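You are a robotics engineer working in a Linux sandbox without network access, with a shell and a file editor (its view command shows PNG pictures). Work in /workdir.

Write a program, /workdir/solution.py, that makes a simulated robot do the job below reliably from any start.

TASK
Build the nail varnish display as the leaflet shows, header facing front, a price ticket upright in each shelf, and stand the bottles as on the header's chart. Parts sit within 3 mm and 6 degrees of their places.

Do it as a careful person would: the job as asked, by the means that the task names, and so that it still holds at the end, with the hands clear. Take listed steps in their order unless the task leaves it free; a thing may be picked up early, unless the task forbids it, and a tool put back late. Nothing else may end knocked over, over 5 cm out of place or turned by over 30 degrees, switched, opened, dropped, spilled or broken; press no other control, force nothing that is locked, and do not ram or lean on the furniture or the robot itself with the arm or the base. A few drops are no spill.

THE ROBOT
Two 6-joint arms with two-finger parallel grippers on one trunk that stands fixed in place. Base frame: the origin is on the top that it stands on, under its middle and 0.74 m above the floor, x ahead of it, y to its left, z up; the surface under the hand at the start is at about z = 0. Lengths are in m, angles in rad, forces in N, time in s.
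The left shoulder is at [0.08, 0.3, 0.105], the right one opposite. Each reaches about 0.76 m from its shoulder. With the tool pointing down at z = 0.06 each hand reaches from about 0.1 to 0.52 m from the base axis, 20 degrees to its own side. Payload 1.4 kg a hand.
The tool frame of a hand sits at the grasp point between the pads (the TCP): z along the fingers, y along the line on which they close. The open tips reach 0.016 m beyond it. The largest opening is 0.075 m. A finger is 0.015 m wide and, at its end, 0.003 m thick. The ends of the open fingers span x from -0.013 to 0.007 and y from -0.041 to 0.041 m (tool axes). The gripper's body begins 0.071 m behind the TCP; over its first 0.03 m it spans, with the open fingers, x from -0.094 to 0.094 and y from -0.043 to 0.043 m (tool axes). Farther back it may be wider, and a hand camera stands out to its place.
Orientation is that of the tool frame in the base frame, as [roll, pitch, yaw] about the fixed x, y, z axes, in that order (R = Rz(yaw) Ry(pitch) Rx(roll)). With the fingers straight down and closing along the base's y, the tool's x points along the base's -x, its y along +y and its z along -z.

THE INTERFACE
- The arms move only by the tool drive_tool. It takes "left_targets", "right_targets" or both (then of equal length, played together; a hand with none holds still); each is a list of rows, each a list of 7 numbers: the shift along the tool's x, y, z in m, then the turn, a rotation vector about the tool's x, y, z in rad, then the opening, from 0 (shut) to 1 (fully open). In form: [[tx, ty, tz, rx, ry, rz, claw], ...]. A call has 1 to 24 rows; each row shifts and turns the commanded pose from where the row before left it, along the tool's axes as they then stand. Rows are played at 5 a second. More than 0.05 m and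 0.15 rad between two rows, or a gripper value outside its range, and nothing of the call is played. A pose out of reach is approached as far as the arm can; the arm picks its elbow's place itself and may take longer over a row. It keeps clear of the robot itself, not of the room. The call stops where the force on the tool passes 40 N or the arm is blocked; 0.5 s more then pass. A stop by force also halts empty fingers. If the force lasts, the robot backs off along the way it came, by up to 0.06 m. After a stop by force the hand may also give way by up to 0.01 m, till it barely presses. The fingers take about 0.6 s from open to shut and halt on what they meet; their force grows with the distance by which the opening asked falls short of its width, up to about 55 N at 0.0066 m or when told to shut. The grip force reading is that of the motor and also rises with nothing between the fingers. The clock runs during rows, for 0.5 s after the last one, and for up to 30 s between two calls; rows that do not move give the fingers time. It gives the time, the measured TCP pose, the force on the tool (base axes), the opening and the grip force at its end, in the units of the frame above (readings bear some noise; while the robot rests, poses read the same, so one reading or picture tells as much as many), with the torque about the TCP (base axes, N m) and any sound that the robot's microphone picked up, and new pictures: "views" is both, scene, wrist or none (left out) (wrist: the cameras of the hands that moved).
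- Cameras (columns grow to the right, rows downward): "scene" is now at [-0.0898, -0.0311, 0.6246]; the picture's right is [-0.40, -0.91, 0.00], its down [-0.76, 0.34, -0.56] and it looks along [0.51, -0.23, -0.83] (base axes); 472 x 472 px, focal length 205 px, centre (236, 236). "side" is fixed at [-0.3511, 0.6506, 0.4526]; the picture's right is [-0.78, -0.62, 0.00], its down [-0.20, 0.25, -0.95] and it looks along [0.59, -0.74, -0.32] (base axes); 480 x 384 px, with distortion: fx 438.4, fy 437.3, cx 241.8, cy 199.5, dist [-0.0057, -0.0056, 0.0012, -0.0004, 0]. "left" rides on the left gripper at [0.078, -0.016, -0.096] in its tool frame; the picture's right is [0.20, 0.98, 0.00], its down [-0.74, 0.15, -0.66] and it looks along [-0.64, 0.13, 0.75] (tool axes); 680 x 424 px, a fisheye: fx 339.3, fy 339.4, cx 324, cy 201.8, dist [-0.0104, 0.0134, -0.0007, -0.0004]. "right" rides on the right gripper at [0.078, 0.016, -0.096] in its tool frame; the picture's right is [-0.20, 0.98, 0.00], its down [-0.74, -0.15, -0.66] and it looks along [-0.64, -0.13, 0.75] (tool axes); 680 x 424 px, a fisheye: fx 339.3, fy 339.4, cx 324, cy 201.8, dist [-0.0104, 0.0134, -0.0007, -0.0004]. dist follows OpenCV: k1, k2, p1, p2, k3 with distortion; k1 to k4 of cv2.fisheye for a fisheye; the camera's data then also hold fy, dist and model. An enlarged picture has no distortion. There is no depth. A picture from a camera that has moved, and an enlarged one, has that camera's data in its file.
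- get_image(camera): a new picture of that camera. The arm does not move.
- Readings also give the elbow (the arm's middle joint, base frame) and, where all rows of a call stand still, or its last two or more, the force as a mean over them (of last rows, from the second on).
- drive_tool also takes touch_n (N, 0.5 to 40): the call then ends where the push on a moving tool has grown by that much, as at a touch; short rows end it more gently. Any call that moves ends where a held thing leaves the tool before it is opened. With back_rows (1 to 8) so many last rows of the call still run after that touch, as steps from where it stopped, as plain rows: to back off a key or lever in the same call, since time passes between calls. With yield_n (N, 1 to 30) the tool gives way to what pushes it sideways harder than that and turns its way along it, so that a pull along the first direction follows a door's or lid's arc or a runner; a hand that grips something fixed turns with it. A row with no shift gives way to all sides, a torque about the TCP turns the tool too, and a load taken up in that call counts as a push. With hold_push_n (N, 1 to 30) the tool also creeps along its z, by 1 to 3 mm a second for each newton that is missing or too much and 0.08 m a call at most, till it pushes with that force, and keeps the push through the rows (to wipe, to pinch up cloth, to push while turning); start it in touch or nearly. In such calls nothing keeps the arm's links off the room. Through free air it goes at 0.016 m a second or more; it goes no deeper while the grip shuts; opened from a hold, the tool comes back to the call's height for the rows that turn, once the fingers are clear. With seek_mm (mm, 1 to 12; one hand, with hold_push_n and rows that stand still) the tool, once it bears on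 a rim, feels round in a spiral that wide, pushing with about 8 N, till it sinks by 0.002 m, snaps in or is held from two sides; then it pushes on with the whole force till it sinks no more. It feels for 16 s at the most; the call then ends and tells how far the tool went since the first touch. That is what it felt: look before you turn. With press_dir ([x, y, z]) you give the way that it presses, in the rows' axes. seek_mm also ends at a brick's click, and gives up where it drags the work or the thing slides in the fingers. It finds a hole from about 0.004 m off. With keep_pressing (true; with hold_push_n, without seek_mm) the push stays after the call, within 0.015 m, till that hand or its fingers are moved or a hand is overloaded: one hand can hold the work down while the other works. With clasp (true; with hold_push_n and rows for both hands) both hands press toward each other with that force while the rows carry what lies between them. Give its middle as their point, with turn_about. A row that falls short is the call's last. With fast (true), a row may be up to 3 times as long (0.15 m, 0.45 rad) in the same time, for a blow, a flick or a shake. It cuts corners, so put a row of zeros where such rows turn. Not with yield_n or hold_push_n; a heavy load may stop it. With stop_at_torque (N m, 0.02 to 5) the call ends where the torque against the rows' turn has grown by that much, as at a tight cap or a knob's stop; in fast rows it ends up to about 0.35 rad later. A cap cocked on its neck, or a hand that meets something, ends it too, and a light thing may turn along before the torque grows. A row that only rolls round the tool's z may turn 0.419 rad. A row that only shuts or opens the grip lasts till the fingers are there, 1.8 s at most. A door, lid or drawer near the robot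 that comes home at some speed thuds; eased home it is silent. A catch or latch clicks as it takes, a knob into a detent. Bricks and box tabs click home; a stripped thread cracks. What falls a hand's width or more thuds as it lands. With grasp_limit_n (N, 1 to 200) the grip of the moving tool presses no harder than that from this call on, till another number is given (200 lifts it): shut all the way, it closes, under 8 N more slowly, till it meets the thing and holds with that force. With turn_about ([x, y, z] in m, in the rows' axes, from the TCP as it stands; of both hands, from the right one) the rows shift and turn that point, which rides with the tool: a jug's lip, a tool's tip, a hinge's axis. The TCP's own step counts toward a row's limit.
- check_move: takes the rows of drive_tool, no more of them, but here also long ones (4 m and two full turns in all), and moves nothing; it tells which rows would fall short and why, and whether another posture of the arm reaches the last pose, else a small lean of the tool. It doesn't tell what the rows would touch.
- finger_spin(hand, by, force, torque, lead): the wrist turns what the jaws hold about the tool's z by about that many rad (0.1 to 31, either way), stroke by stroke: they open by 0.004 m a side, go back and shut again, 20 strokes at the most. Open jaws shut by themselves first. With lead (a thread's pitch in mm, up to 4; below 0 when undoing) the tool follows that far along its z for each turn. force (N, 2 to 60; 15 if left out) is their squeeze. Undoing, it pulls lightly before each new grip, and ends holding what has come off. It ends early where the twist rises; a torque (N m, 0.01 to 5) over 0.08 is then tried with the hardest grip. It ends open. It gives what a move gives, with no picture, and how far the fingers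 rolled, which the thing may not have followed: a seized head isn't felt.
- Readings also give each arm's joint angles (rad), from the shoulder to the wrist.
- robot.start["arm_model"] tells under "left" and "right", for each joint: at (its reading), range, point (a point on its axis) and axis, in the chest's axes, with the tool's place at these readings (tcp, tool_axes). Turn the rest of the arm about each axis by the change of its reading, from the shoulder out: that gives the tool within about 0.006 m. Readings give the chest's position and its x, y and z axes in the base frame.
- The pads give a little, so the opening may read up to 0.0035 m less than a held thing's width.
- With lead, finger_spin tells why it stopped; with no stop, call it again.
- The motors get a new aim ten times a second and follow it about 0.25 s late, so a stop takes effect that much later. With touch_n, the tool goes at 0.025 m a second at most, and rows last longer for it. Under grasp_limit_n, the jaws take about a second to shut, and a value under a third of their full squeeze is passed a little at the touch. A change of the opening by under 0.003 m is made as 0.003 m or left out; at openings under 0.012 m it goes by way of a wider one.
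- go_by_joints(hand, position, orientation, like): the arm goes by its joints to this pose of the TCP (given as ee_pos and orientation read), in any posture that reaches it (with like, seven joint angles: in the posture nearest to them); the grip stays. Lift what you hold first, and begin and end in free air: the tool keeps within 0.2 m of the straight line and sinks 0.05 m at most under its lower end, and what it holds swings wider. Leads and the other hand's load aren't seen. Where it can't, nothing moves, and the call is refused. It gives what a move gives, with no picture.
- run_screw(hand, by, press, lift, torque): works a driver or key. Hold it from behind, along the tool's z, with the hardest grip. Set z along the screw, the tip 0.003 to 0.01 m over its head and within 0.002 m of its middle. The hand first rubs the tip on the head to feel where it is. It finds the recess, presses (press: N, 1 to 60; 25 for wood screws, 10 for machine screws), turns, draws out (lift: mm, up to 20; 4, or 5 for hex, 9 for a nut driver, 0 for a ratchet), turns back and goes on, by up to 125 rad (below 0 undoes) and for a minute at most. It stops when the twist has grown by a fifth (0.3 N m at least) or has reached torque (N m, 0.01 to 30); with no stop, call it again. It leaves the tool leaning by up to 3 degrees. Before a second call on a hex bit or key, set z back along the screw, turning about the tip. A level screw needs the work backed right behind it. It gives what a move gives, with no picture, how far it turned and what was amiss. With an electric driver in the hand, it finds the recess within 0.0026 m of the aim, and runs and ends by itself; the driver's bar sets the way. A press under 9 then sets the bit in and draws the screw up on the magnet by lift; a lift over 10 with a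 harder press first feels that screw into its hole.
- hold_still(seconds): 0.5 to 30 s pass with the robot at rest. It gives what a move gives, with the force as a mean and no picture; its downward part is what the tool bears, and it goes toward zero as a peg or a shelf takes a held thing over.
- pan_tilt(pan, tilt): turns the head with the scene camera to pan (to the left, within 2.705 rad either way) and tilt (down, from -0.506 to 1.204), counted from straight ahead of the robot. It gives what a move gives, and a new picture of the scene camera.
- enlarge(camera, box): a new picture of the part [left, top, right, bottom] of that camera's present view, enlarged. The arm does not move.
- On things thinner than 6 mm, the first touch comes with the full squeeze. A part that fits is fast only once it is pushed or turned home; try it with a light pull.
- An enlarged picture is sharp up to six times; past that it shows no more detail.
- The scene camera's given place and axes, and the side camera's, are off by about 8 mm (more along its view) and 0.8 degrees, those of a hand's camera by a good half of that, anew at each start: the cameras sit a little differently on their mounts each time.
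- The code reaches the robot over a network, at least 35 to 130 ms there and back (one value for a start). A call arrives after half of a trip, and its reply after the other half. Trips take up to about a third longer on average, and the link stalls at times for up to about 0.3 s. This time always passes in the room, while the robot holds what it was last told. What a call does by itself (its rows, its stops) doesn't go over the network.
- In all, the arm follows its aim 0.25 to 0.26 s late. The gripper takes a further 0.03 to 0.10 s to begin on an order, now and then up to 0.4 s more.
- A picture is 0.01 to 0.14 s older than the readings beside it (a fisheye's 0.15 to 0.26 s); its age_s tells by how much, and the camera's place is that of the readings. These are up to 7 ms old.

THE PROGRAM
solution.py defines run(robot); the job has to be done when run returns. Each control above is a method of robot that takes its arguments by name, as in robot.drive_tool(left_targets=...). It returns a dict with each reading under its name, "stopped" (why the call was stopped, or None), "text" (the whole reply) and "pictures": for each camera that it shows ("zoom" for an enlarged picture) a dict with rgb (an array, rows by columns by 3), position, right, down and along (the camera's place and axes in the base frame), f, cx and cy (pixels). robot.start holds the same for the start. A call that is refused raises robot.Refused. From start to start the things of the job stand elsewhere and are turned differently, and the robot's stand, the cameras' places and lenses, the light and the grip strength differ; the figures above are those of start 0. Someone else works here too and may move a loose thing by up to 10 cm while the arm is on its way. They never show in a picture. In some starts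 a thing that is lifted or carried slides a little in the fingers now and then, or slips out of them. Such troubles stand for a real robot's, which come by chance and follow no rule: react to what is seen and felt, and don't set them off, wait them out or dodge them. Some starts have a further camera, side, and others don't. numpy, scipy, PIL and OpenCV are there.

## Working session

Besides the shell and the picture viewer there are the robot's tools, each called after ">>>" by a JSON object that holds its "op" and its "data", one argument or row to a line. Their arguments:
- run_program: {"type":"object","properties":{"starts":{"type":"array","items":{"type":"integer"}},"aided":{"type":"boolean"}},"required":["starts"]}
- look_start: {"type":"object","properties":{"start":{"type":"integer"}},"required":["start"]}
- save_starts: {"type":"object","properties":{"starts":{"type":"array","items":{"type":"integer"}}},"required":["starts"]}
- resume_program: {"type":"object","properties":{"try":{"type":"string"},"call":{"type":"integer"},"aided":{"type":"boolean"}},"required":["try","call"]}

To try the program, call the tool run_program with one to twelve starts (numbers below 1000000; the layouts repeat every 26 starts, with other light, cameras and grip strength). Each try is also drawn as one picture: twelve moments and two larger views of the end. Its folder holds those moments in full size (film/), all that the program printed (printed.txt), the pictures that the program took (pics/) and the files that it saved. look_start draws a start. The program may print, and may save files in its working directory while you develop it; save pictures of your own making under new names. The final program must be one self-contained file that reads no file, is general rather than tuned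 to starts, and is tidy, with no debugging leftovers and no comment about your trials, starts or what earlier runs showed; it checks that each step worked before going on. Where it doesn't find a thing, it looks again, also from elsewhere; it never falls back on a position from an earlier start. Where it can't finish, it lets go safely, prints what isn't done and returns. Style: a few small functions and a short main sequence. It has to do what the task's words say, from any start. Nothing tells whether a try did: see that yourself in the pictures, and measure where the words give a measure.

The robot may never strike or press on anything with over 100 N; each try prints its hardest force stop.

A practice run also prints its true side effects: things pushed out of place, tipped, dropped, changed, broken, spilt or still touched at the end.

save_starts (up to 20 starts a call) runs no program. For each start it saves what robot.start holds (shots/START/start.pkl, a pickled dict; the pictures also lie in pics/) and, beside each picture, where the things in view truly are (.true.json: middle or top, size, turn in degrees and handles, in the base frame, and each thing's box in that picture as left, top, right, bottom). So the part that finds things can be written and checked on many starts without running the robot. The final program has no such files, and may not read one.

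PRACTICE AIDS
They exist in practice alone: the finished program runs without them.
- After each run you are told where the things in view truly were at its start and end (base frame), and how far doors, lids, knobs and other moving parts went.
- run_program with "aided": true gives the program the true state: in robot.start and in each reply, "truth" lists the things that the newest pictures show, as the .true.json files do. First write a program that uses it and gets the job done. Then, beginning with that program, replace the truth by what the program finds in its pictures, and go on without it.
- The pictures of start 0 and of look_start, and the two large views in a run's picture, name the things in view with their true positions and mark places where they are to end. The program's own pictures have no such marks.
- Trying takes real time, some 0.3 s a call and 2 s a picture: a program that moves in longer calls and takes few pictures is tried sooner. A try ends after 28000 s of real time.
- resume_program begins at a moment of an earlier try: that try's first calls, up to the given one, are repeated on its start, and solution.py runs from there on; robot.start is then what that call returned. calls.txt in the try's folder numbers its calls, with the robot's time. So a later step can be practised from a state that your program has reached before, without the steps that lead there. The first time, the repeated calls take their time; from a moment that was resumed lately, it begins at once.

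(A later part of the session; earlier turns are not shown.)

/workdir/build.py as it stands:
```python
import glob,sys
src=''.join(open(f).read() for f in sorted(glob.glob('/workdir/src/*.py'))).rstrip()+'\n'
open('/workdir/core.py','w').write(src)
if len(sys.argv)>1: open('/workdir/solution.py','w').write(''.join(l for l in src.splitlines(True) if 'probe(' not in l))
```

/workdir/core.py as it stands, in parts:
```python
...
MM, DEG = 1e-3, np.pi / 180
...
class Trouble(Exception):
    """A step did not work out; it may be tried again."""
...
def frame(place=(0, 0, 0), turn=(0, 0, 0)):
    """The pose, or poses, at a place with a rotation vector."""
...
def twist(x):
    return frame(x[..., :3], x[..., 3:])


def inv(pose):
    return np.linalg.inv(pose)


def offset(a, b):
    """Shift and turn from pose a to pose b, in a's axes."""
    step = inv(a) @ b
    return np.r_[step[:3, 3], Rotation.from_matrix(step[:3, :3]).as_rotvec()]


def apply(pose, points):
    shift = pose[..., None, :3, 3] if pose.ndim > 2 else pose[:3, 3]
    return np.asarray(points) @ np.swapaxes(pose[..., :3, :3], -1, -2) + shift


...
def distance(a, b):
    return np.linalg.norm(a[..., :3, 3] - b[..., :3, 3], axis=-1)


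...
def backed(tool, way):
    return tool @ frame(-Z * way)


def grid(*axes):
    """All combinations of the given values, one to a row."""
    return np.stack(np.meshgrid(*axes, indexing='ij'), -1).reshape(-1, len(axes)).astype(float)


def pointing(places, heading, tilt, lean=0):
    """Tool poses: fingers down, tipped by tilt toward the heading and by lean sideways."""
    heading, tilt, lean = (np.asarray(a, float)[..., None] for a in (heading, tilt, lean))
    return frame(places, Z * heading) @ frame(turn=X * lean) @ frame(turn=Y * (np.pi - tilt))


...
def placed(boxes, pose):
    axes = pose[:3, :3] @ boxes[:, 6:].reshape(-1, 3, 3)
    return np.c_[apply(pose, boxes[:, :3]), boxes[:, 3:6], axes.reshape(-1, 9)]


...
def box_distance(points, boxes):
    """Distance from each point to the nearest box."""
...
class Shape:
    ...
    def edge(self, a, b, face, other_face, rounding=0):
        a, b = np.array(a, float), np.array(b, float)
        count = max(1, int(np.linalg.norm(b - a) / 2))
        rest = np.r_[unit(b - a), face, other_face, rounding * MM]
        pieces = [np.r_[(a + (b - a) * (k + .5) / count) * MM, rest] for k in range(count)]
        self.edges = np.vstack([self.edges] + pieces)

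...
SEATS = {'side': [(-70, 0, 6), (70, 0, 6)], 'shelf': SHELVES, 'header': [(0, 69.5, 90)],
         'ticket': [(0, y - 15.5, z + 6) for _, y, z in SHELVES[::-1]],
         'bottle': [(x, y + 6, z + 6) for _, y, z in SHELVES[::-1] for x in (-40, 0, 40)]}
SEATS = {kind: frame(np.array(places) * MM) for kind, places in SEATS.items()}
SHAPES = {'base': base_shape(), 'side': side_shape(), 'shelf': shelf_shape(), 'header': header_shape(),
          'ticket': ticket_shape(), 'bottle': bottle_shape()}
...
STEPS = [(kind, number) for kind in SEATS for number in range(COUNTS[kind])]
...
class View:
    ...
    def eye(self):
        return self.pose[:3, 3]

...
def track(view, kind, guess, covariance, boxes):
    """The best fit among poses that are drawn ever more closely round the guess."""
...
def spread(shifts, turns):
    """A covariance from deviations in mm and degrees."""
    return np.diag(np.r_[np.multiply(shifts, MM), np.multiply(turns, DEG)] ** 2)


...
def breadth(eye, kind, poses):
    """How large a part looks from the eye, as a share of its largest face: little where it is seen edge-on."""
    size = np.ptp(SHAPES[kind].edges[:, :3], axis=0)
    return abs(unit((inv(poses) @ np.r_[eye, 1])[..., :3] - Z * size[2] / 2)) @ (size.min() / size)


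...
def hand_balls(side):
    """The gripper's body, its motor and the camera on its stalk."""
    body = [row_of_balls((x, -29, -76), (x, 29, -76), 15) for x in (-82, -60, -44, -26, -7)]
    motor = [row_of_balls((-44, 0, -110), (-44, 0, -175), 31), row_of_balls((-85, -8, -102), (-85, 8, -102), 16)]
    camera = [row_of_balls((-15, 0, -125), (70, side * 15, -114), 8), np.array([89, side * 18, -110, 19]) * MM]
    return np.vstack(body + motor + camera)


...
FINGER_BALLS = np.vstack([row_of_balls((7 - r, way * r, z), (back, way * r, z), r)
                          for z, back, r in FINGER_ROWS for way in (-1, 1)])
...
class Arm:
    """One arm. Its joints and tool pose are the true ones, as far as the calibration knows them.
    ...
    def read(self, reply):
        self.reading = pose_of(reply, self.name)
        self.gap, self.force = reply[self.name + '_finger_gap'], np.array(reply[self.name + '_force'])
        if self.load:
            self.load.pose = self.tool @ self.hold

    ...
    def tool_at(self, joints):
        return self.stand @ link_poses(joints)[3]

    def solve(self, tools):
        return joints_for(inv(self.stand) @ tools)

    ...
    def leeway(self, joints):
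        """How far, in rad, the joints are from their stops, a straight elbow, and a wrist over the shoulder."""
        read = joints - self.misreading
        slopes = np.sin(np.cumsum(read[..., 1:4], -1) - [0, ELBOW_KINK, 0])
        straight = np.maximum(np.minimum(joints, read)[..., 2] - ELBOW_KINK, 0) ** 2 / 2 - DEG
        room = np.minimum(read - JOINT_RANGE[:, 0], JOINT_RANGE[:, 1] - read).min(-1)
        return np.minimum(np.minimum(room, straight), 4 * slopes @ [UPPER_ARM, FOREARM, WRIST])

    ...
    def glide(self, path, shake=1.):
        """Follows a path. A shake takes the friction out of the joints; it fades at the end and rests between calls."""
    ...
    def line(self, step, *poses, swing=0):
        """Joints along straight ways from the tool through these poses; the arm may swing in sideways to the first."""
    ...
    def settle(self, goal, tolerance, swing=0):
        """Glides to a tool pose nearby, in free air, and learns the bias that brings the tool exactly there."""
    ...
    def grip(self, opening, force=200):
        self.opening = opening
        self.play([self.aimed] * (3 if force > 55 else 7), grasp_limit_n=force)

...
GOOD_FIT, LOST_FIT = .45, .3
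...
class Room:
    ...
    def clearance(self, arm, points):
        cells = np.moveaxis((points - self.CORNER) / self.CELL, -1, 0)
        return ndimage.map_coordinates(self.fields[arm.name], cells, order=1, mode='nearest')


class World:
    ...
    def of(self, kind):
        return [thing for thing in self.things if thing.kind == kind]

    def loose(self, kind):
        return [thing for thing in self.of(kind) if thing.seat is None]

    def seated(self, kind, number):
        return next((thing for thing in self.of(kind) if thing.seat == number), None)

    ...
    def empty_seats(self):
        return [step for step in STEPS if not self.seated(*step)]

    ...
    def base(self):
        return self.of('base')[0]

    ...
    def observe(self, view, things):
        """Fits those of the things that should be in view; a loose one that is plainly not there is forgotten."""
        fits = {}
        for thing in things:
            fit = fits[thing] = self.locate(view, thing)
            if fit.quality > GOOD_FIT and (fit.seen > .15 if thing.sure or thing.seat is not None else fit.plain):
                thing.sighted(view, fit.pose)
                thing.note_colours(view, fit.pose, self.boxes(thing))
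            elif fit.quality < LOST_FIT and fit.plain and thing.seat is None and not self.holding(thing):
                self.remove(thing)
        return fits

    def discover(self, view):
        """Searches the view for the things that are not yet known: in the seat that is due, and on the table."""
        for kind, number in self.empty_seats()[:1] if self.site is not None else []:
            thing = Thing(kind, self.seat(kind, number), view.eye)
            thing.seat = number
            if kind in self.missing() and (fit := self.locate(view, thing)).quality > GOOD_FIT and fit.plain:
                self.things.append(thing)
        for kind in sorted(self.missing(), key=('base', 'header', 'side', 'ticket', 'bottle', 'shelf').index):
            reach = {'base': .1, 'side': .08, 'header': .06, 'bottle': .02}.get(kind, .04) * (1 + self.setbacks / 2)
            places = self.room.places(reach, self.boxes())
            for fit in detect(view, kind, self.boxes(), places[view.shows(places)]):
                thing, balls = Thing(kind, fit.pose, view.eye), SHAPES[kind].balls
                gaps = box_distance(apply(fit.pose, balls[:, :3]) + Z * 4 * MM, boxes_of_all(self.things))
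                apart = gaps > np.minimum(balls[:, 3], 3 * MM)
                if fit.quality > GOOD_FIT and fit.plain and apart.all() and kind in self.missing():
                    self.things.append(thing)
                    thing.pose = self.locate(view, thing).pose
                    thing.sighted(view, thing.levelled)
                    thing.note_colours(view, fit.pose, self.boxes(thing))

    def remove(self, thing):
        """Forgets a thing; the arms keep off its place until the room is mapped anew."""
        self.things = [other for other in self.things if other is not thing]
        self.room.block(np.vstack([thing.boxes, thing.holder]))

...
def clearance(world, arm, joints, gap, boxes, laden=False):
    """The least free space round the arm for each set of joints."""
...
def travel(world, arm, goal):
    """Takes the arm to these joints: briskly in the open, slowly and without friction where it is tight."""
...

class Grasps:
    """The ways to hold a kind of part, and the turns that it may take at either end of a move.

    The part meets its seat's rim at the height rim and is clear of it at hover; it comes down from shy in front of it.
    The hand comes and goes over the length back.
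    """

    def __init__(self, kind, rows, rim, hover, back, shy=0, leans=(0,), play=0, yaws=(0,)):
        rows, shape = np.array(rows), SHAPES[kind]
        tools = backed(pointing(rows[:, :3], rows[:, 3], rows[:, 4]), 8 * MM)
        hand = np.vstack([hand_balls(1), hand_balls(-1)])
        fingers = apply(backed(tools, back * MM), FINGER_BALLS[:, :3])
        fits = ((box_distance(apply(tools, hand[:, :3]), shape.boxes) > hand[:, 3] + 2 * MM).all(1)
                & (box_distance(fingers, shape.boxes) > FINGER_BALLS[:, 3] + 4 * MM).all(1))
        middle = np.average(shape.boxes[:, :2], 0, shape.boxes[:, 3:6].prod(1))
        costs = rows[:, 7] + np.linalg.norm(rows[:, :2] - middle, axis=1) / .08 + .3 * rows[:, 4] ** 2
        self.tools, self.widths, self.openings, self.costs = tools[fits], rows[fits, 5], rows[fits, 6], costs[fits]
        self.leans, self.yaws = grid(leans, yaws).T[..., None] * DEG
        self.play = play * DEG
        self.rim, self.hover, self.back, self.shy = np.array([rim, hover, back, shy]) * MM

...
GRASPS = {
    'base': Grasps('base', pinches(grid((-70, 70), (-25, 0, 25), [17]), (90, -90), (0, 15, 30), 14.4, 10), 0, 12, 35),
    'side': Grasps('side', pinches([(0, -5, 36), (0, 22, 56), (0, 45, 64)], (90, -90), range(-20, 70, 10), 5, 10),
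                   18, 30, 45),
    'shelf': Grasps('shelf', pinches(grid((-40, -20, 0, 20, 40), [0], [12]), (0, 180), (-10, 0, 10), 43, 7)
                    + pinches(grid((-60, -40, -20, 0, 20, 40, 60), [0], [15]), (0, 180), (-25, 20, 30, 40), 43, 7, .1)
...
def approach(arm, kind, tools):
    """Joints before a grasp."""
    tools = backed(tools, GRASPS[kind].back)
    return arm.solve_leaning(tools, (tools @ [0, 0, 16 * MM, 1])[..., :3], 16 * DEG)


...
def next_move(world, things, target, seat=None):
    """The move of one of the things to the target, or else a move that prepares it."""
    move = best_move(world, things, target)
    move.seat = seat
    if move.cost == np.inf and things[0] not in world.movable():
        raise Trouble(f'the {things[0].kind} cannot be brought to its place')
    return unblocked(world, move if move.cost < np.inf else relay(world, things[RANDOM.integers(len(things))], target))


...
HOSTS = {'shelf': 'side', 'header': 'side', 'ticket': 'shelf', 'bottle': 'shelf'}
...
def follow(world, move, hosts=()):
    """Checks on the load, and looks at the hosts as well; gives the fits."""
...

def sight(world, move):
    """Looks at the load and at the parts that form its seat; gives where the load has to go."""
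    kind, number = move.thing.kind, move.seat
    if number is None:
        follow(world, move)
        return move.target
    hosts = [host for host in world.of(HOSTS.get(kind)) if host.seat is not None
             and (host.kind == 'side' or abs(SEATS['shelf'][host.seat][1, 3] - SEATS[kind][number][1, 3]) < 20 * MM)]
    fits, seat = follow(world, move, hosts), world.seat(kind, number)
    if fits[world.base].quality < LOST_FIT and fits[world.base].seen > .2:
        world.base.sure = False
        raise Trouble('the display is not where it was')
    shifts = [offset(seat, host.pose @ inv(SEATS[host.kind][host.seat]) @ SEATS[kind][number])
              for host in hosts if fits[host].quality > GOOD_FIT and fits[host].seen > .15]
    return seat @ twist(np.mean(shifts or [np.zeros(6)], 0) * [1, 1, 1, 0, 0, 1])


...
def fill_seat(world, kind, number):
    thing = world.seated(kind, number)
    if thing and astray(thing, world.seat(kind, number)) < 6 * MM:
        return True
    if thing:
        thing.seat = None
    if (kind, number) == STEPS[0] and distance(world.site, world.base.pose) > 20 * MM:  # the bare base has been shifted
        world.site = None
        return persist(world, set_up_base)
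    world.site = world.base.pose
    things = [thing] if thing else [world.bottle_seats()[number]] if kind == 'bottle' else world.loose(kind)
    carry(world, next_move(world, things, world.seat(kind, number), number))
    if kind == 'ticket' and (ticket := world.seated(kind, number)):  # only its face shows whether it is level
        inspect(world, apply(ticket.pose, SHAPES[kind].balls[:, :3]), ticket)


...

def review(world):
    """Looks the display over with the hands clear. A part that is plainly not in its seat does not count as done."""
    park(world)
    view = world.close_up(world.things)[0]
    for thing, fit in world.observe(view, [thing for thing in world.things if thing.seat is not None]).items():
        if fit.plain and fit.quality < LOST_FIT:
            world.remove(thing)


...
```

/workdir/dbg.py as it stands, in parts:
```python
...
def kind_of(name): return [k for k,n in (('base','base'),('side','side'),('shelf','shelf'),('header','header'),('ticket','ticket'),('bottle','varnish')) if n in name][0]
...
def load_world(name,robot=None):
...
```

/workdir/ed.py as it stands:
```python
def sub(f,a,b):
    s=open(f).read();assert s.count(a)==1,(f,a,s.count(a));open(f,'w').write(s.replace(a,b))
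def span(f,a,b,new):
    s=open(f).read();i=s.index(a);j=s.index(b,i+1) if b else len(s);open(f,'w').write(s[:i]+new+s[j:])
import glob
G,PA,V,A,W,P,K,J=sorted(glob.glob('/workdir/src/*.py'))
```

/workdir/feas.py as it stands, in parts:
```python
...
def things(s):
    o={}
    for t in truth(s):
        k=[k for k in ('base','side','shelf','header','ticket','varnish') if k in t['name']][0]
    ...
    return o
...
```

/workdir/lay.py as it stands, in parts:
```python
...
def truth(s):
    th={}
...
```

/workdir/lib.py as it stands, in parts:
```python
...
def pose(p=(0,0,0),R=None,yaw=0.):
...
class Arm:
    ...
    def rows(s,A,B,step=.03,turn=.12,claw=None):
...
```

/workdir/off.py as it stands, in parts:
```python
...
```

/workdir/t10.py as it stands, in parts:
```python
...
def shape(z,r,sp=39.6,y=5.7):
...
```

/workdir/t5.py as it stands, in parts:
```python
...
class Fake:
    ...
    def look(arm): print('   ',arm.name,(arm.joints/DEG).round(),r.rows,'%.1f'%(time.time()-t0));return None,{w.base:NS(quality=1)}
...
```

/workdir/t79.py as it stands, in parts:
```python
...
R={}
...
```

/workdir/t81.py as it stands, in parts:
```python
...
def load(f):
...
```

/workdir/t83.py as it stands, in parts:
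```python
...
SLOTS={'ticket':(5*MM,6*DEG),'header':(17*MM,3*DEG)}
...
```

View /workdir/pics/a.png

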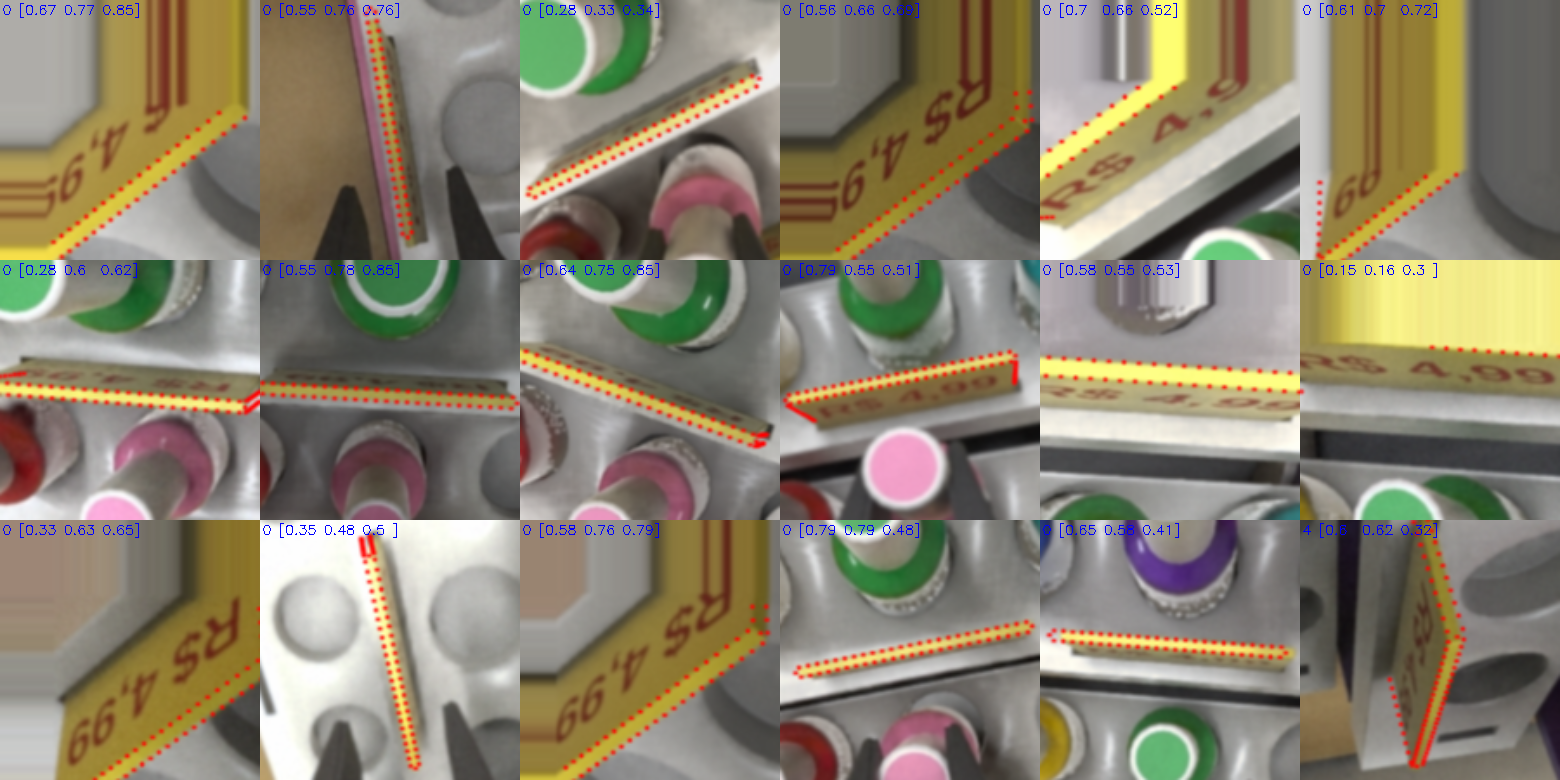

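```bash
cd /workdir && cat > t86.py <<'E'
from t83 import *
H={'ticket':33.5*MM,'header':135*MM}
def two(a):
    e=a[0];f,k,n,tilt,dy=e;p,v=load(f);TH=p['pre']['things'];B=lambda k,s: np.vstack([placed(SHAPES[a].boxes,P) for a,P,m in TH if (a,m)!=(k,s)])
    b0=[x[1] for x in p['fits'] if x[0]=='base'][0] if 0 else [P for a,P,_ in TH if a=='base'][0]
    seat=b0@SEATS[k][n];sh=[]
    for hk,hn in ([('shelf',2-n)] if k=='ticket' else [('side',0),('side',1)]):
        ft=track(v,hk,b0@SEATS[hk][hn],spread((2,2,2),(1.2,1.2,1)),B(hk,hn))
        if ft.quality>GOOD_FIT and ft.seen>.15: sh.append(offset(seat,ft.pose@inv(SEATS[hk][hn])@SEATS[k][n]))
    seat=seat@twist(np.mean(sh or [np.zeros(6)],0)*[1,1,1,0,0,1]);pv,most=SLOTS[k];bx=B(k,n)
    fits=[track(v,k,seat@frame(Z*pv,-X*w*most)@frame(-Z*pv),spread((1.5,.5,.5),(.7,.4,.7)),bx) for w in (-1,0,1)]
    b=max(fits,key=lambda x:x.quality)
    return e,len(sh),b.seen,b.quality,apply(inv(seat)@b.pose,Z*H[k])[1]/((H[k]-pv)*most),breadth(v.eye,k,seat)
if __name__=='__main__':
    A=[a for a in pickle.load(open('pics/tl2.pkl','rb')) if a[1][1]>.3]
    with Pool(2) as P: R=P.map(two,A,10)
    for k in H:
      for lean in (0,1):
        for hosted in (0,1):
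          S=[abs(r[4]) for r in R if r[0][1]==k and (r[0][3]>1)==lean and (r[1]>0)==hosted and r[3]>GOOD_FIT]
          if S: print(k,lean,'hosted',hosted,len(S),'ok %.2f'%np.mean((np.array(S)>.5)==lean),np.round(np.percentile(S,[0,2,10,50,90,98,100]),2))
E
time python3 t86.py
```

```text
ticket 0 hosted 1 84 ok 1.00 [0.   0.   0.03 0.13 0.25 0.35 0.48]
ticket 1 hosted 0 1 ok 1.00 [1.03 1.03 1.03 1.03 1.03 1.03 1.03]
ticket 1 hosted 1 87 ok 1.00 [0.64 0.65 0.67 0.88 1.11 1.15 1.16]
header 0 hosted 0 91 ok 0.98 [0.01 0.02 0.04 0.16 0.34 0.5  0.55]
header 0 hosted 1 21 ok 1.00 [0.   0.01 0.04 0.1  0.15 0.18 0.19]
header 1 hosted 0 51 ok 0.88 [0.33 0.39 0.47 0.72 0.97 1.04 1.08]
header 1 hosted 1 19 ok 1.00 [0.66 0.67 0.74 0.86 0.92 0.94 0.95]
real	0m58.494s
user	1m50.169s
sys	0m4.931s
```

```bash
cd /workdir && cat > t87.py <<'E'
from dbg import *
from lay import truth
M={}
for s in range(26):
    T=truth(s)
    for k in ('side','shelf','ticket','bottle'):
        P=np.array([t['centre'][:2] for t in T if kind_of(t['name'])==k])
        if len(P)>1:
            D=np.linalg.norm(P[:,None]-P,axis=-1)+np.eye(len(P));M.setdefault(k,[]).append(D.min()/MM)
for k in M: print(k,np.round([min(M[k]),max(M[k])],1))
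E
python3 t87.py; cat t78.py rep.py; ls runs/050*/w*.pkl | awk -F/ '{print $2}' | uniq -c; cat resume.txt; cat dbg.py
```

```text
side [55.2 56.4]
shelf [ 84.1 297.2]
ticket [49.  50.3]
bottle [44.  84.5]
from rep import *
import off
from multiprocessing import Pool
def one(seed):
    d='runs/052_start526';w,Q,N,mount=replay(d,seed)
    w0=pickle.load(open('runs/053_start526/w125.pkl','rb'));z=pic(sorted(glob.glob('runs/053_start526/pics/*_zoom.png'))[-1])
    R=inv(mount['right'])@inv(w0.arms[1].reading)@camera_pose(z)
    def park():
        for a in w.arms: a.aim=a.reading=a.shoulder@link_poses(PARKED)[3]
    park();w.survey();out=['survey missing %s'%w.missing()];k=0
    while Q:
        if Q[0]['f']!=386.7: Q.pop(0);N.pop(0);continue
        a=w.arms[int(k<8 or k>16)];park();a.aim=a.reading=camera_pose(Q[0])@inv(mount[a.name]@R);n=N[0];before=list(w.things)
        t=w.doubtful()[0] if k>15 and w.doubtful() else None
        v,fits=w.look(a);a.calibrated=k%8>2 or k>15
        if t is not None:
            t.inspections=0 if t.sure else t.inspections+1
            if t.inspections>2: w.remove(t)
        if k in(7,15): park();w.map_room()
        out.append('c%d lost %s new %s doubt %s'%(n,[t.kind+pp(t.pose) for t in before if t not in w.things],[t.kind+pp(t.pose) for t in w.things if t not in before],[t.kind[:2] for t in w.doubtful()]));k+=1
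    park();w.align_scene();w.map_room()
    picking = {thing: pick_costs(w, thing, w.boxes(thing, *w.movable())) for thing in w.things}
    out.append(' '.join('%s%s %.1f'%(t.kind[:2],pp(t.pose),picking[t].min()) for t in w.things if t.kind!='bottle'));out.append('scene '+fmt(offset(np.eye(4),w.scene_error)))
    out.append('own %.1f'%site_cost(w,w.base.pose,picking,np.inf)+' alt %.1f'%site_cost(w,frame([.29,.025,0],Z*73*DEG),picking,np.inf)+' drag %.1f'%best_move(w,[w.base],frame([.29,.025,0],Z*73*DEG)).cost)
    cv2.imwrite('pics/r%d.png'%seed,off.roomview(w,.05));save_world(w,'pics/r%d.pkl'%seed)
    return "\n".join(out[-3:])
if __name__=='__main__':
    with Pool(2) as P:
        for o in P.map(one,range(int(sys.argv[1]),int(sys.argv[2])),1): print(o,'\n')
"""replays the looks of an unaided try: rep.py run_start seed"""
from dbg import *
import json
from types import SimpleNamespace as NS
from lay import truth
def pic(f):
    j=json.load(open(f[:-4]+'.json'));j['rgb']=cv2.imread(f)[...,::-1].copy();return j
def replay(d,seed,last=9999):
    core.RANDOM.bit_generator.state=np.random.default_rng(seed).bit_generator.state
    L=int(d.split('start')[1])%26;start=pickle.load(open('shots/%d/start.pkl'%L,'rb'))
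    C=[l.split() for l in open(d+'/calls.txt')];E=[c for c in C if c[3] in('enlarge','get_image')]
    F=sorted([f for f in glob.glob(d+'/pics/*.png') if '/000_' not in f],key=lambda f:int(f.split('/')[-1].split('_')[0]));assert len(E)==len(F)
    Q=[pic(f) for e,f in zip(E,F) if int(e[0])<=last];N=[int(e[0]) for e in E]
    def nxt(**k): p=Q.pop(0);N.pop(0);return {'pictures':{'scene':p,'zoom':p}}
    r=NS(start=start,get_image=nxt,enlarge=nxt);w=World(r)
    mount={a.name:inv(a.reading)@camera_pose(pic(d+'/pics/000_%s.png'%a.name)) for a in w.arms}
    return w,Q,N,mount
if __name__=='__main__':
    d='runs/'+sys.argv[1].replace('_','_start');w,Q,N,mount=replay(d,int(sys.argv[2]))
    print({k:fmt(offset(np.eye(4),v)) for k,v in mount.items()},[a.shoulder[:3,3] for a in w.arms],Q[0]['position'])
     19 050_start312
     19 050_start313
     20 050_start315
     20 050_start318
     19 050_start320
     19 050_start322
     19 050_start330
     20 050_start332
runs/042_start215/w361.pkl 1
runs/042_start218/w429.pkl 1
runs/042_start217/w308.pkl 1
runs/042_start219/w372.pkl 4
runs/042_start220/w387.pkl 4
import pickle,time,glob,sys,os
from core import *
import core
np.set_printoptions(precision=3,suppress=True,linewidth=200)
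def draw(view,kind,pose,im,boxes=NO_BOXES,col=(0,255,0),scale=1):
    pose=facing(view,kind,pose)
    P,_,_=seen_edges(view,SHAPES[kind],pose,boxes)
    for u in view.pixels(apply(pose,P)): cv2.circle(im,tuple(((u+.5)*scale*16-8).astype(int).tolist()),10,col,-1,cv2.LINE_AA,4)
def bgr(view): return np.clip(view.image,0,255).astype(np.uint8)[...,::-1].copy()
def stack(ims,cols):
    h=max(i.shape[0] for i in ims);w=max(i.shape[1] for i in ims);W=np.zeros((h*((len(ims)+cols-1)//cols),w*cols,3),np.uint8)
    for k,i in enumerate(ims): W[k//cols*h:k//cols*h+i.shape[0],k%cols*w:k%cols*w+i.shape[1]]=i
    return W
def fmt(x): return ' '.join('%.1f'%v for v in np.r_[x[:3]/MM,x[3:]/DEG])
def pp(T): return '(%.0f %.0f %.0f y%.0f)'%(*T[:3,3]/MM,yaw_of(T)/DEG)
def kind_of(name): return [k for k,n in (('base','base'),('side','side'),('shelf','shelf'),('header','header'),('ticket','ticket'),('bottle','varnish')) if n in name][0]
def true_pose(t): return frame([*t['centre'][:2],t['foot_top_z'][0]],Z*t['yaw']*DEG)
def save_world(w,name,calls=0):
    import copy
    r=w.robot;w.robot=None;w.cart=2
    for a in w.arms: a.robot=None
    room=w.room;w.room=copy.copy(room);w.room.fields={};w.room.view=copy.copy(room.view);w.room.view.maps={};w.room.view.image=np.clip(room.view.image,0,255).astype(np.uint8)
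    pickle.dump(w,open(name,'wb'));w.robot=r;w.room=room
    for a in w.arms: a.robot=r
def load_world(name,robot=None):
    w=pickle.load(open(name,'rb'));w.robot=robot;w.room.view.image=w.room.view.image.astype(np.float32)
    for a in w.arms:
        a.__dict__.setdefault('adrift',False)
        if not getattr(w,'cart',0): a.bias=np.zeros(6)
    for k,a in enumerate(w.arms): a.robot=robot;a.errors=w.errors[24*k:24*k+24]
    if getattr(w,'cart',0)<2:
        P=w.room.view.pose;w.scene_error=P@inv(P@inv(w.scene_error));w.cart=2
    w.room=Room(w.room.view);w.map_room();return w
```

```bash
cd /workdir && cp -r src src_v2 && cat > e2.py <<'E'
from ed import *
sub(W,'''        for kind, number in self.empty_seats()[:1] if self.site is not None else []:
''','''        for thing in self.things[::-1]:  # two finds may have settled on the same part
            twins = [other for other in self.loose(thing.kind) if distance(other.pose, thing.pose) < 15 * MM]
            if thing in twins[1:] and not any(map(self.holding, twins)):
                self.things.remove(thing)
                twins[0].sure = False
        for kind, number in self.empty_seats()[:1] if self.site is not None else []:
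''')
sub(P,'''        raise Trouble(f'the {things[0].kind} cannot be brought to its place')
''','''        for thing in things:
            thing.sure = False
        raise Trouble(f'the {things[0].kind} cannot be brought to its place')
''')
sub(J,'''    if (kind, number) == STEPS[0] and distance(world.site, world.base.pose) > 20 * MM:  # the bare base has been shifted
        world.site = None
''','''    if (kind, number) == STEPS[0] and (distance(world.site, world.base.pose) > 20 * MM or world.setbacks > 4):
        world.site = None  # the bare base has been shifted, or stands badly after all
''')
sub(K,'''def sight(world, move):
    """Looks at the load and at the parts that form its seat; gives where the load has to go."""
    kind, number = move.thing.kind, move.seat
    if number is None:
        follow(world, move)
        return move.target
    hosts = [host for host in world.of(HOSTS.get(kind)) if host.seat is not None
             and (host.kind == 'side' or abs(SEATS['shelf'][host.seat][1, 3] - SEATS[kind][number][1, 3]) < 20 * MM)]
    fits, seat = follow(world, move, hosts), world.seat(kind, number)
    if fits[world.base].quality < LOST_FIT and fits[world.base].seen > .2:
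        world.base.sure = False
        raise Trouble('the display is not where it was')
    shifts = [offset(seat, host.pose @ inv(SEATS[host.kind][host.seat]) @ SEATS[kind][number])
              for host in hosts if fits[host].quality > GOOD_FIT and fits[host].seen > .15]
    return seat @ twist(np.mean(shifts or [np.zeros(6)], 0) * [1, 1, 1, 0, 0, 1])
''','''def hosts_of(world, kind, number):
    """The parts that form a seat."""
    return [host for host in world.of(HOSTS.get(kind)) if host.seat is not None
            and (host.kind == 'side' or abs(SEATS['shelf'][host.seat][1, 3] - SEATS[kind][number][1, 3]) < 20 * MM)]


def seen_seat(world, kind, number, fits):
    """A seat's pose, going by those of its hosts that have just been seen well."""
    seat = world.seat(kind, number)
    shifts = [offset(seat, host.pose @ inv(SEATS[host.kind][host.seat]) @ SEATS[kind][number])
              for host in hosts_of(world, kind, number) if fits[host].quality > GOOD_FIT and fits[host].seen > .15]
    return seat @ twist(np.mean(shifts or [np.zeros(6)], 0) * [1, 1, 1, 0, 0, 1])


def sight(world, move):
    """Looks at the load and at the parts that form its seat; gives where the load has to go."""
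    if move.seat is None:
        follow(world, move)
        return move.target
    fits = follow(world, move, hosts_of(world, move.thing.kind, move.seat))
    if fits[world.base].quality < LOST_FIT and fits[world.base].seen > .2:
        world.base.sure = False
        raise Trouble('the display is not where it was')
    return seen_seat(world, move.thing.kind, move.seat, fits)
''')
s=open(K).read().rstrip()+'''


# ---------------------------------------------------------------- setting loose cards upright

class Card:
    """A flat part that can lean in its slot, by the angle most about the height pivot, and the ways to reach round it.

    For those, rows of x, z, heading, tilt and lean put the fingertips on either side of its edge.
    """
    OPENING, TIPS = 19 * MM, Z * 13 * MM

    def __init__(self, kind, pivot, most, rows):
        _, self.thickness, self.height = 2 * SHAPES[kind].boxes[0, 3:6]
        self.pivot, self.most = pivot * MM, most * DEG
        places, angles = np.insert(rows[:, :2], 1, 0, 1) * MM, rows[:, 2:].T * DEG
        self.tools = frame(places, X * angles[2, :, None]) @ pointing(0 * X, *angles[:2]) @ frame(-self.TIPS)

    def leaning(self, way):
        return frame(Z * self.pivot, -X * way * self.most) @ frame(-Z * self.pivot)


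# The hand leans forward over a ticket, to keep off the bottles behind it.
CARDS = {'header': Card('header', 17, 3, np.vstack([grid(range(-60, 61, 30), [125], (0, 180), range(-30, 70, 15), [0]),
                                                    grid((-76, 76), (75, 95, 115), (0, 180), range(0, 120, 10), [0])])),
         'ticket': Card('ticket', 5, 6, grid((-20, -17, 17, 20), [30.5], (0, 180), range(-30, 60, 10), (14, 19, 24)))}


def reach_round(world, thing):
    """Brings the hand that has the most room for it to just before a card's edge; gives that arm and its grasp."""
    def ease(arm):
        joints = np.array([arm.solve(tools), approach(arm, thing.kind, tools)])
        room = clearance(world, arm, joints, Card.OPENING, world.boxes(thing))
        return np.minimum(arm.leeway(joints) / 10, room).min(0)

    tools = world.seat(thing.kind, thing.seat) @ CARDS[thing.kind].tools
    arm, eases = max(((arm, ease(arm)) for arm in world.ready_arms), key=lambda pair: pair[1].max())
    probe2(eases.max(), arm, thing, eases.argmax())
    if eases.max() < 0:
        raise Trouble(f'no room to reach round the {thing.kind}')
    arm.grip(Card.OPENING)
    travel(world, arm, approach(arm, thing.kind, tools[eases.argmax()]))
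    return arm, CARDS[thing.kind].tools[eases.argmax()]


def find_lean(world, arm, thing):
    """Looks which way a card leans: to the back (1), to the front (-1) or not at all; also gives its pose."""
    card, boxes = CARDS[thing.kind], world.boxes(thing)
    view, fits = world.look(arm, hosts_of(world, thing.kind, thing.seat))
    seat, play = seen_seat(world, thing.kind, thing.seat, fits), spread((1.5, .5, .5), (.7, .4, .7))
    fit = max((track(view, thing.kind, seat @ card.leaning(way), play, boxes) for way in (0, -1, 1)),
              key=lambda fit: fit.quality)
    lean = apply(inv(seat) @ fit.pose, Z * card.height)[1] / ((card.height - card.pivot) * card.most)
    probe2(lean, fit.quality, fit.seen)
    return np.sign(lean) * (abs(lean) > .5 and fit.quality > GOOD_FIT), fit.pose


def straighten(world, thing):
    """While a card leans, one fingertip tips it upright; the other closes in behind it without squeezing."""
    card, (arm, grasp) = CARDS[thing.kind], reach_round(world, thing)
    for _ in range(5):
        way, pose = find_lean(world, arm, thing)
        if not way:
            return
        goal = pose @ inv(card.leaning(way)) @ frame(-Y * way * 1.5 * MM) @ grasp
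        arm.settle(arm.tool_at(approach(arm, thing.kind, backed(goal, -8 * MM))), 1.5 * MM)
        arm.glide(arm.line(4 * MM, *[goal] * 4))
        view = world.look(arm, [])[0]
        pose = track(view, thing.kind, pose, spread((1.5, 1.5, 1), (.3, .3, .5)), world.boxes(thing)).pose
        _, aside, height = apply(inv(pose) @ arm.tool, card.TIPS)
        upright = 1.4 * MM - card.most * (height - card.pivot)  # where the pushing finger has to end
        probe2(aside * way, height, upright)
        arm.grip(max(2 * (upright - aside * way), card.thickness + 2 * MM))
        arm.grip(Card.OPENING)
        arm.glide(arm.line(5 * MM, arm.tool_at(approach(arm, thing.kind, arm.tool))))
    raise Trouble(f'the {thing.kind} still leans')

'''
open(K,'w').write(s.replace('probe2(','probe('))
sub(J,'''def review(world):
''','''def set_upright(world):
    for thing in world.of('header') + world.of('ticket'):
        try:
            straighten(world, thing)
        except Trouble as trouble:
            print('Not set upright:', trouble)


def review(world):
''')
sub(J,'''        review(world)
    except''','''        set_upright(world)
        review(world)
    except''')
E
python3 e2.py && python3 build.py && cat > t88.py <<'E'
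from dbg import *
from t5 import Fake
from multiprocessing import Pool
def last(d): return max(glob.glob(d+'/w*.pkl'),key=lambda f:int(f.split('/w')[-1][:-4]))
def one(d):
    w=load_world(last(d));w.robot=f=Fake(w)
    if w.empty_seats(): return None
    for a in w.arms: a.robot=f
    out=[]
    def probe(e,arm,thing,k):
        T=CARDS[thing.kind].tools[k];t=T@[0,0,.013,1]
        out.append('%s %5.1f x%3.0f z%3.0f t%3.0f l%2.0f'%(arm.name[0],e/MM,t[0]/MM,t[2]/MM,np.arcsin(abs(T[0,2]))/DEG*-np.sign(T[2,0]),np.arcsin(abs(T[2,1]))/DEG))
    core.probe=probe;core.travel=lambda *a:0;Arm.grip=lambda *a:0
    for t in w.of('header')+[w.seated('ticket',n) for n in range(3)]:
        with suppress(Trouble): reach_round(w,t)
    return 'L%2d '%(int(d.split('start')[1])%26)+' | '.join(out)
if __name__=='__main__':
    D={}
    for d in sorted(glob.glob('runs/04[3-9]*')+glob.glob('runs/050*')):
        if len(glob.glob(d+'/w*.pkl'))>17: D[int(d.split('start')[1])%26]=d
    with Pool(2) as P:
        for o in P.map(one,[D[k] for k in sorted(D)],1): print(o)
E
time python3 t88.py
```

```text
L 0 l  27.9 x-76 z 75 t 80 l 0 | r   1.1 x 20 z 31 t 20 l19 | l   1.1 x-20 z 31 t 20 l19 | l   1.8 x-20 z 30 t 10 l24
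L 1 r  33.2 x 76 z115 t 60 l 0 | r   1.7 x 20 z 31 t 20 l19 | r   1.3 x 20 z 31 t 20 l19 | r   2.8 x-20 z 30 t 20 l24
L 2 l  50.9 x -0 z125 t 60 l 0 | r   1.8 x 20 z 31 t 20 l19 | r   1.4 x 20 z 30 t 20 l14 | r   2.0 x-20 z 30 t 10 l24
L 3 r  52.9 x 60 z125 t 60 l 0 | l   1.5 x 20 z 31 t 20 l19 | r   1.5 x 20 z 30 t 20 l14 | r   2.0 x-20 z 30 t 10 l24
L 4 l  43.8 x-76 z115 t 90 l 0 | r   0.6 x-20 z 30 t 20 l14 | r   1.3 x-20 z 31 t 20 l19 | r   1.9 x-20 z 31 t 20 l19
L 5 l  48.3 x 30 z125 t 60 l 0 | r   1.7 x-20 z 31 t 20 l19 | r   1.7 x 20 z 30 t 20 l14 | r   2.0 x-17 z 31 t 30 l24
L 6 r  52.6 x 60 z125 t 60 l 0 | l   1.6 x-20 z 31 t 20 l19 | l   1.2 x-20 z 31 t 20 l19 | l   1.9 x 20 z 30 t 10 l24
L 7 l  38.1 x-76 z115 t 70 l 0 | r   1.3 x-20 z 30 t 20 l14 | l   1.5 x 20 z 30 t 20 l14 | r   2.2 x-20 z 30 t 10 l24
L 8 l  48.6 x-76 z115 t 80 l 0 | r   1.5 x 20 z 30 t 20 l14 | r   1.1 x-20 z 31 t 20 l19 | r   2.0 x-20 z 30 t 10 l24
L 9 l  49.9 x-76 z115 t 70 l 0 | r   1.1 x-20 z 30 t 20 l14 | r   1.4 x 20 z 30 t 20 l14 | r   2.2 x-20 z 30 t 10 l24
L10 r  52.8 x 60 z125 t 60 l 0 | r   1.1 x-20 z 31 t 20 l19 | l   1.7 x-20 z 31 t 20 l19 | r   2.1 x-20 z 30 t 10 l24
L11 l  47.8 x-76 z115 t 90 l 0 | r   1.4 x 20 z 31 t 20 l19 | r   1.6 x 20 z 30 t 20 l14 | r   1.8 x 20 z 30 t 10 l24
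L12 l  54.7 x 60 z125 t 45 l 0 | r   1.5 x 20 z 31 t 20 l19 | r   1.3 x-20 z 31 t 20 l19 | r   2.6 x-20 z 30 t 20 l24
L13 l  44.6 x-60 z125 t 60 l 0 | l   1.7 x-20 z 30 t 20 l14 | l   1.4 x-20 z 30 t 20 l14 | l   2.2 x 20 z 30 t 10 l24
L14 l  49.0 x-76 z115 t 80 l 0 | r   2.1 x 17 z 30 t 20 l14 | r   2.1 x 20 z 30 t 20 l14 | r   2.4 x 20 z 30 t 40 l24
L15 l  53.3 x-60 z125 t 60 l 0 | r   1.4 x 20 z 31 t 20 l19 | l   1.5 x 20 z 30 t 20 l14 | l   2.2 x-20 z 30 t 20 l24
L16 l  15.7 x-76 z115 t 70 l 0 | r   1.1 x 20 z 31 t 20 l19 | r   1.0 x 17 z 30 t 30 l19 | r   2.1 x-20 z 30 t 20 l24
L17 l  26.1 x 76 z 95 t 50 l 0 | r   2.1 x-20 z 30 t 20 l14 | r   2.1 x 20 z 30 t 20 l14 | r   2.4 x-20 z 30 t 10 l24
L18 l  55.8 x 60 z125 t 45 l 0 | l   1.8 x-20 z 30 t 20 l14 | r   1.7 x 20 z 31 t 20 l19 | r   3.0 x 20 z 30 t 10 l24
L19 l  51.2 x 30 z125 t 60 l 0 | l   0.5 x 20 z 30 t 30 l19 | l   0.9 x 17 z 31 t 20 l19 | l   1.3 x-20 z 30 t 10 l24
L20 r  32.7 x-60 z125 t 60 l 0 | r   1.4 x-20 z 30 t 20 l14 | r   1.5 x-20 z 31 t 20 l19 | r   2.2 x-20 z 30 t 10 l24
L21 r  29.5 x-76 z115 t 40 l 0 | r   1.6 x 20 z 30 t 20 l14 | r   1.6 x-20 z 30 t 20 l14 | l   3.1 x 20 z 30 t 20 l24
L22 r  52.5 x-60 z125 t 45 l 0 | r   1.1 x 20 z 31 t 20 l19 | r   1.6 x 20 z 31 t 20 l19 | r   1.6 x 20 z 30 t 10 l24
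L23 r  47.5 x-30 z125 t 60 l 0 | r   1.0 x-17 z 31 t 20 l19 | r   1.4 x-20 z 30 t 10 l14 | r   1.0 x-17 z 30 t 40 l24
L25 l  52.0 x-60 z125 t 60 l 0 | l   0.8 x-20 z 31 t 20 l19 | l   1.2 x 20 z 31 t 20 l19 | l   2.8 x-20 z 30 t 10 l24
real	0m28.431s
user	0m54.535s
sys	0m1.223s
```

```bash
cd /workdir && cat > e3.py <<'E'
from ed import *
sub(P,'''class Grasps:
''','''def hand_fits(kind, tools, back):
    """Whether the hand is clear of a part at each tool pose, and the fingers too once it has drawn back that far."""
    hand, boxes = np.vstack([hand_balls(1), hand_balls(-1)]), SHAPES[kind].boxes
    fingers = apply(backed(tools, back), FINGER_BALLS[:, :3])
    return ((box_distance(apply(tools, hand[:, :3]), boxes) > hand[:, 3] + 2 * MM).all(1)
            & (box_distance(fingers, boxes) > FINGER_BALLS[:, 3] + 4 * MM).all(1))


class Grasps:
''')
sub(P,'''        hand = np.vstack([hand_balls(1), hand_balls(-1)])
        fingers = apply(backed(tools, back * MM), FINGER_BALLS[:, :3])
        fits = ((box_distance(apply(tools, hand[:, :3]), shape.boxes) > hand[:, 3] + 2 * MM).all(1)
                & (box_distance(fingers, shape.boxes) > FINGER_BALLS[:, 3] + 4 * MM).all(1))
''','''        fits = hand_fits(kind, tools, back * MM)
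''')
sub(K,'''        self.tools = frame(places, X * angles[2, :, None]) @ pointing(0 * X, *angles[:2]) @ frame(-self.TIPS)
''','''        tools = frame(places, X * angles[2, :, None]) @ pointing(0 * X, *angles[:2]) @ frame(-self.TIPS)
        self.tools = tools[hand_fits(kind, backed(tools, -5 * MM), GRASPS[kind].back + 5 * MM)]
''')
sub(K,'''np.minimum(arm.leeway(joints) / 10, room).min(0)''','''np.minimum((arm.leeway(joints) - DEG) / 30, room + MM).min(0)''')
E
python3 e3.py && python3 build.py && python3 -c "
from core import *
print({k:len(c.tools) for k,c in CARDS.items()})" && time python3 t88.py
```

```text
{'header': 148, 'ticket': 216}
L 0 l   8.7 x-76 z 75 t 80 l 0 | r   2.1 x 20 z 31 t 20 l19 | r   1.8 x 20 z 31 t 20 l19 | l   2.8 x-20 z 30 t 10 l24
L 1 r   4.8 x 76 z115 t 40 l 0 | r   2.7 x 20 z 31 t 20 l19 | r   2.3 x 20 z 31 t 20 l19 | r   3.8 x-20 z 30 t 20 l24
L 2 l  22.5 x-60 z125 t 60 l 0 | r   2.8 x 20 z 31 t 20 l19 | r   2.4 x 20 z 30 t 20 l14 | r   3.0 x-20 z 30 t 10 l24
L 3 r  23.6 x 60 z125 t 60 l 0 | l   2.5 x 20 z 31 t 20 l19 | r   2.5 x 20 z 30 t 20 l14 | r   3.0 x-20 z 30 t 10 l24
L 4 l  15.5 x-76 z 75 t 80 l 0 | r   1.6 x-20 z 30 t 20 l14 | r   2.3 x-20 z 31 t 20 l19 | r   2.9 x-20 z 31 t 20 l19
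L 5 l  15.8 x 30 z125 t 60 l 0 | r   2.7 x-20 z 31 t 20 l19 | r   2.7 x 20 z 30 t 20 l14 | r   3.0 x-17 z 31 t 30 l24
L 6 r  30.0 x-30 z125 t 60 l 0 | l   2.6 x-20 z 31 t 20 l19 | l   2.2 x-20 z 31 t 20 l19 | l   2.9 x 20 z 30 t 10 l24
L 7 l  13.7 x-76 z 75 t 60 l 0 | r   2.3 x-20 z 30 t 20 l14 | l   2.5 x 20 z 30 t 20 l14 | r   3.2 x-20 z 30 t 10 l24
L 8 l  28.0 x-76 z115 t 90 l 0 | r   2.5 x 20 z 30 t 20 l14 | r   2.1 x-20 z 31 t 20 l19 | r   3.0 x-20 z 30 t 10 l24
L 9 l  17.9 x-76 z 75 t 70 l 0 | r   2.1 x-20 z 30 t 20 l14 | r   2.4 x 20 z 30 t 20 l14 | r   3.2 x-20 z 30 t 10 l24
L10 r  21.0 x 76 z 75 t 60 l 0 | r   2.1 x-20 z 31 t 20 l19 | l   2.7 x-20 z 31 t 20 l19 | r   3.1 x-20 z 30 t 10 l24
L11 l  16.7 x-76 z 75 t 80 l 0 | r   2.4 x 20 z 31 t 20 l19 | r   2.6 x 20 z 30 t 20 l14 | r   2.8 x 20 z 30 t 10 l24
L12 l  26.8 x 30 z125 t 60 l 0 | l   2.5 x 20 z 31 t 20 l19 | r   2.3 x-20 z 31 t 20 l19 | r   3.6 x-20 z 30 t 20 l24
L13 l  18.7 x-76 z 95 t 60 l 0 | l   2.7 x-20 z 30 t 20 l14 | l   2.4 x-20 z 30 t 20 l14 | l   3.2 x 20 z 30 t 10 l24
L14 l  29.5 x-76 z115 t 90 l 0 | r   2.6 x 20 z 31 t 20 l19 | r   3.1 x 20 z 30 t 20 l14 | r   3.4 x 20 z 30 t 40 l24
L15 l  23.0 x-60 z125 t 60 l 0 | r   2.4 x 20 z 31 t 20 l19 | l   2.5 x 20 z 30 t 20 l14 | l   3.2 x-20 z 30 t 20 l24
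L16 l   7.6 x-76 z115 t 80 l 0 | r   2.1 x 20 z 31 t 20 l19 | r   2.0 x 17 z 30 t 30 l19 | r   3.1 x-20 z 30 t 20 l24
L17 l   3.9 x 60 z125 t 30 l 0 | r   3.1 x-20 z 30 t 20 l14 | r   3.1 x 20 z 30 t 20 l14 | r   3.4 x-20 z 30 t 10 l24
L18 l  27.1 x 30 z125 t 60 l 0 | l   2.8 x-20 z 30 t 20 l14 | r   2.7 x 20 z 31 t 20 l19 | r   4.0 x 20 z 30 t 10 l24
L19 r  18.6 x-30 z125 t 60 l 0 | l   1.5 x 20 z 30 t 30 l19 | l   1.9 x 17 z 31 t 20 l19 | l   2.3 x-20 z 30 t 10 l24
L20 r   5.9 x-30 z125 t 60 l 0 | r   2.4 x-20 z 30 t 20 l14 | r   2.5 x-20 z 31 t 20 l19 | r   3.2 x-20 z 30 t 10 l24
L21 r  13.6 x-30 z125 t 45 l 0 | r   2.6 x 20 z 30 t 20 l14 | r   2.6 x-20 z 30 t 20 l14 | l   4.1 x 20 z 30 t 20 l24
L22 r  23.5 x-30 z125 t 60 l 0 | r   2.1 x 20 z 31 t 20 l19 | r   2.6 x 20 z 31 t 20 l19 | r   2.6 x 20 z 30 t 10 l24
L23 r  17.0 x-76 z 75 t 60 l 0 | r   2.0 x-17 z 31 t 20 l19 | r   2.4 x-20 z 30 t 10 l14 | r   2.0 x-17 z 30 t 40 l24
L25 l  20.7 x-30 z125 t 60 l 0 | l   1.8 x-20 z 31 t 20 l19 | l   2.2 x 20 z 31 t 20 l19 | l   3.8 x-20 z 30 t 10 l24
real	0m28.915s
user	0m55.876s
sys	0m1.023s
```

```bash
cd /workdir && python3 t79.py | cut -c1-900; for d in runs/049* runs/050*; do echo $d $(ls $d/w*.pkl | sed 's/.*\/w//;s/.pkl//' | sort -n | tail -2) $(tail -1 $d/calls.txt | cut -c1-40); done
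```

```text
('header', np.int64(0)) 45 mean [0.1 0.3 0.5 0.7] sd [1.  1.2 0.3 1.3] tilts [34  0  1 10] [('238', [0.7, 3.5, 0.5, 3.0]), ('285', [4.8, -0.7, 2.5, 2.0])]
('shelf', np.int64(0)) 47 mean [0.1 0.7 0.  0. ] sd [0.8 0.5 0.  0. ] tilts [47] []
('shelf', np.int64(1)) 46 mean [0.1 0.8 0.  0. ] sd [0.6 0.6 0.  0. ] tilts [46] []
('shelf', np.int64(2)) 46 mean [0.1 0.8 0.  0. ] sd [0.6 0.4 0.  0. ] tilts [46] []
('side', np.int64(0)) 47 mean [0.1 0.3 0.  0. ] sd [0.5 0.6 0.  0.1] tilts [46  1] []
('side', np.int64(1)) 47 mean [0.1 0.3 0.  0.1] sd [0.5 0.5 0.  0.3] tilts [45  1  1] []
('ticket', np.int64(0)) 44 mean [ 0.1  0.9 -0.6  0.8] sd [0.9 0.8 0.3 2. ] tilts [38  0  0  0  1  0  5] [('215', [-0.3, -0.5, -0.5, 6.0]), ('241', [0.8, 2.5, -0.5, 6.0]), ('277', [0.4, 2.6, -0.5, 6.0]), ('327', [1.5, 1.5, -0.5, 6.0]), ('332', [-0.6, -0.3, -0.5, 6.0])]
('ticket', np.int64(1)) 43 mean [-0.   0.9 -0.5  0.8] sd [1.  0.7 0.  2.1] tilts [37  0  0  0  0  0  6] [('242', [1.9, 0.1, -0.5, 6.0]), ('255', [1.1, 0.4, -0.5, 6.0]), ('270', [-0.4, 2.2, -0.5, 6.0]), ('324', [0.3, 2.0, -0.5, 6.0]), ('334', [0.3, 1.4, -0.5, 6.0]), ('322', [-1.3, 2.0, -0.5, 6.0])]
('ticket', np.int64(2)) 43 mean [ 0.3  0.6 -0.5  0.6] sd [1.  0.8 0.2 1.7] tilts [39  0  0  0  0  0  4] [('240', [-1.3, -0.6, -0.5, 6.0]), ('312', [1.1, -0.9, -0.5, 6.0]), ('315', [1.8, -1.5, -0.5, 6.0]), ('320', [2.3, -0.3, -0.5, 6.0])]
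runs/049_start262 976 1022 1022 1568.8 s enlarge
runs/049_start321 956 1006 1006 1505.5 s enlarge
runs/049_start323 1049 1095 1095 1600.8 s enlarge
runs/049_start324 1211 1272 1272 1886.1 s enlarge
runs/049_start325 982 1030 1030 1501.2 s enlarge
runs/049_start327 1048 1096 1096 1730.0 s enlarge
runs/049_start328 971 1019 1019 1487.8 s enlarge
runs/049_start334 1187 1251 1251 2033.5 s enlarge
runs/050_start312 965 1011 1011 1567.3 s enlarge
runs/050_start313 929 984 984 1466.3 s enlarge
runs/050_start315 1197 1254 1254 1890.8 s enlarge
runs/050_start318 1176 1239 1239 1918.4 s enlarge
runs/050_start320 993 1039 1039 1559.1 s enlarge
runs/050_start322 965 1022 1022 1504.5 s enlarge
runs/050_start330 953 1003 1003 1496.3 s enlarge
runs/050_start332 1166 1216 1216 1917.7 s enlarge
```

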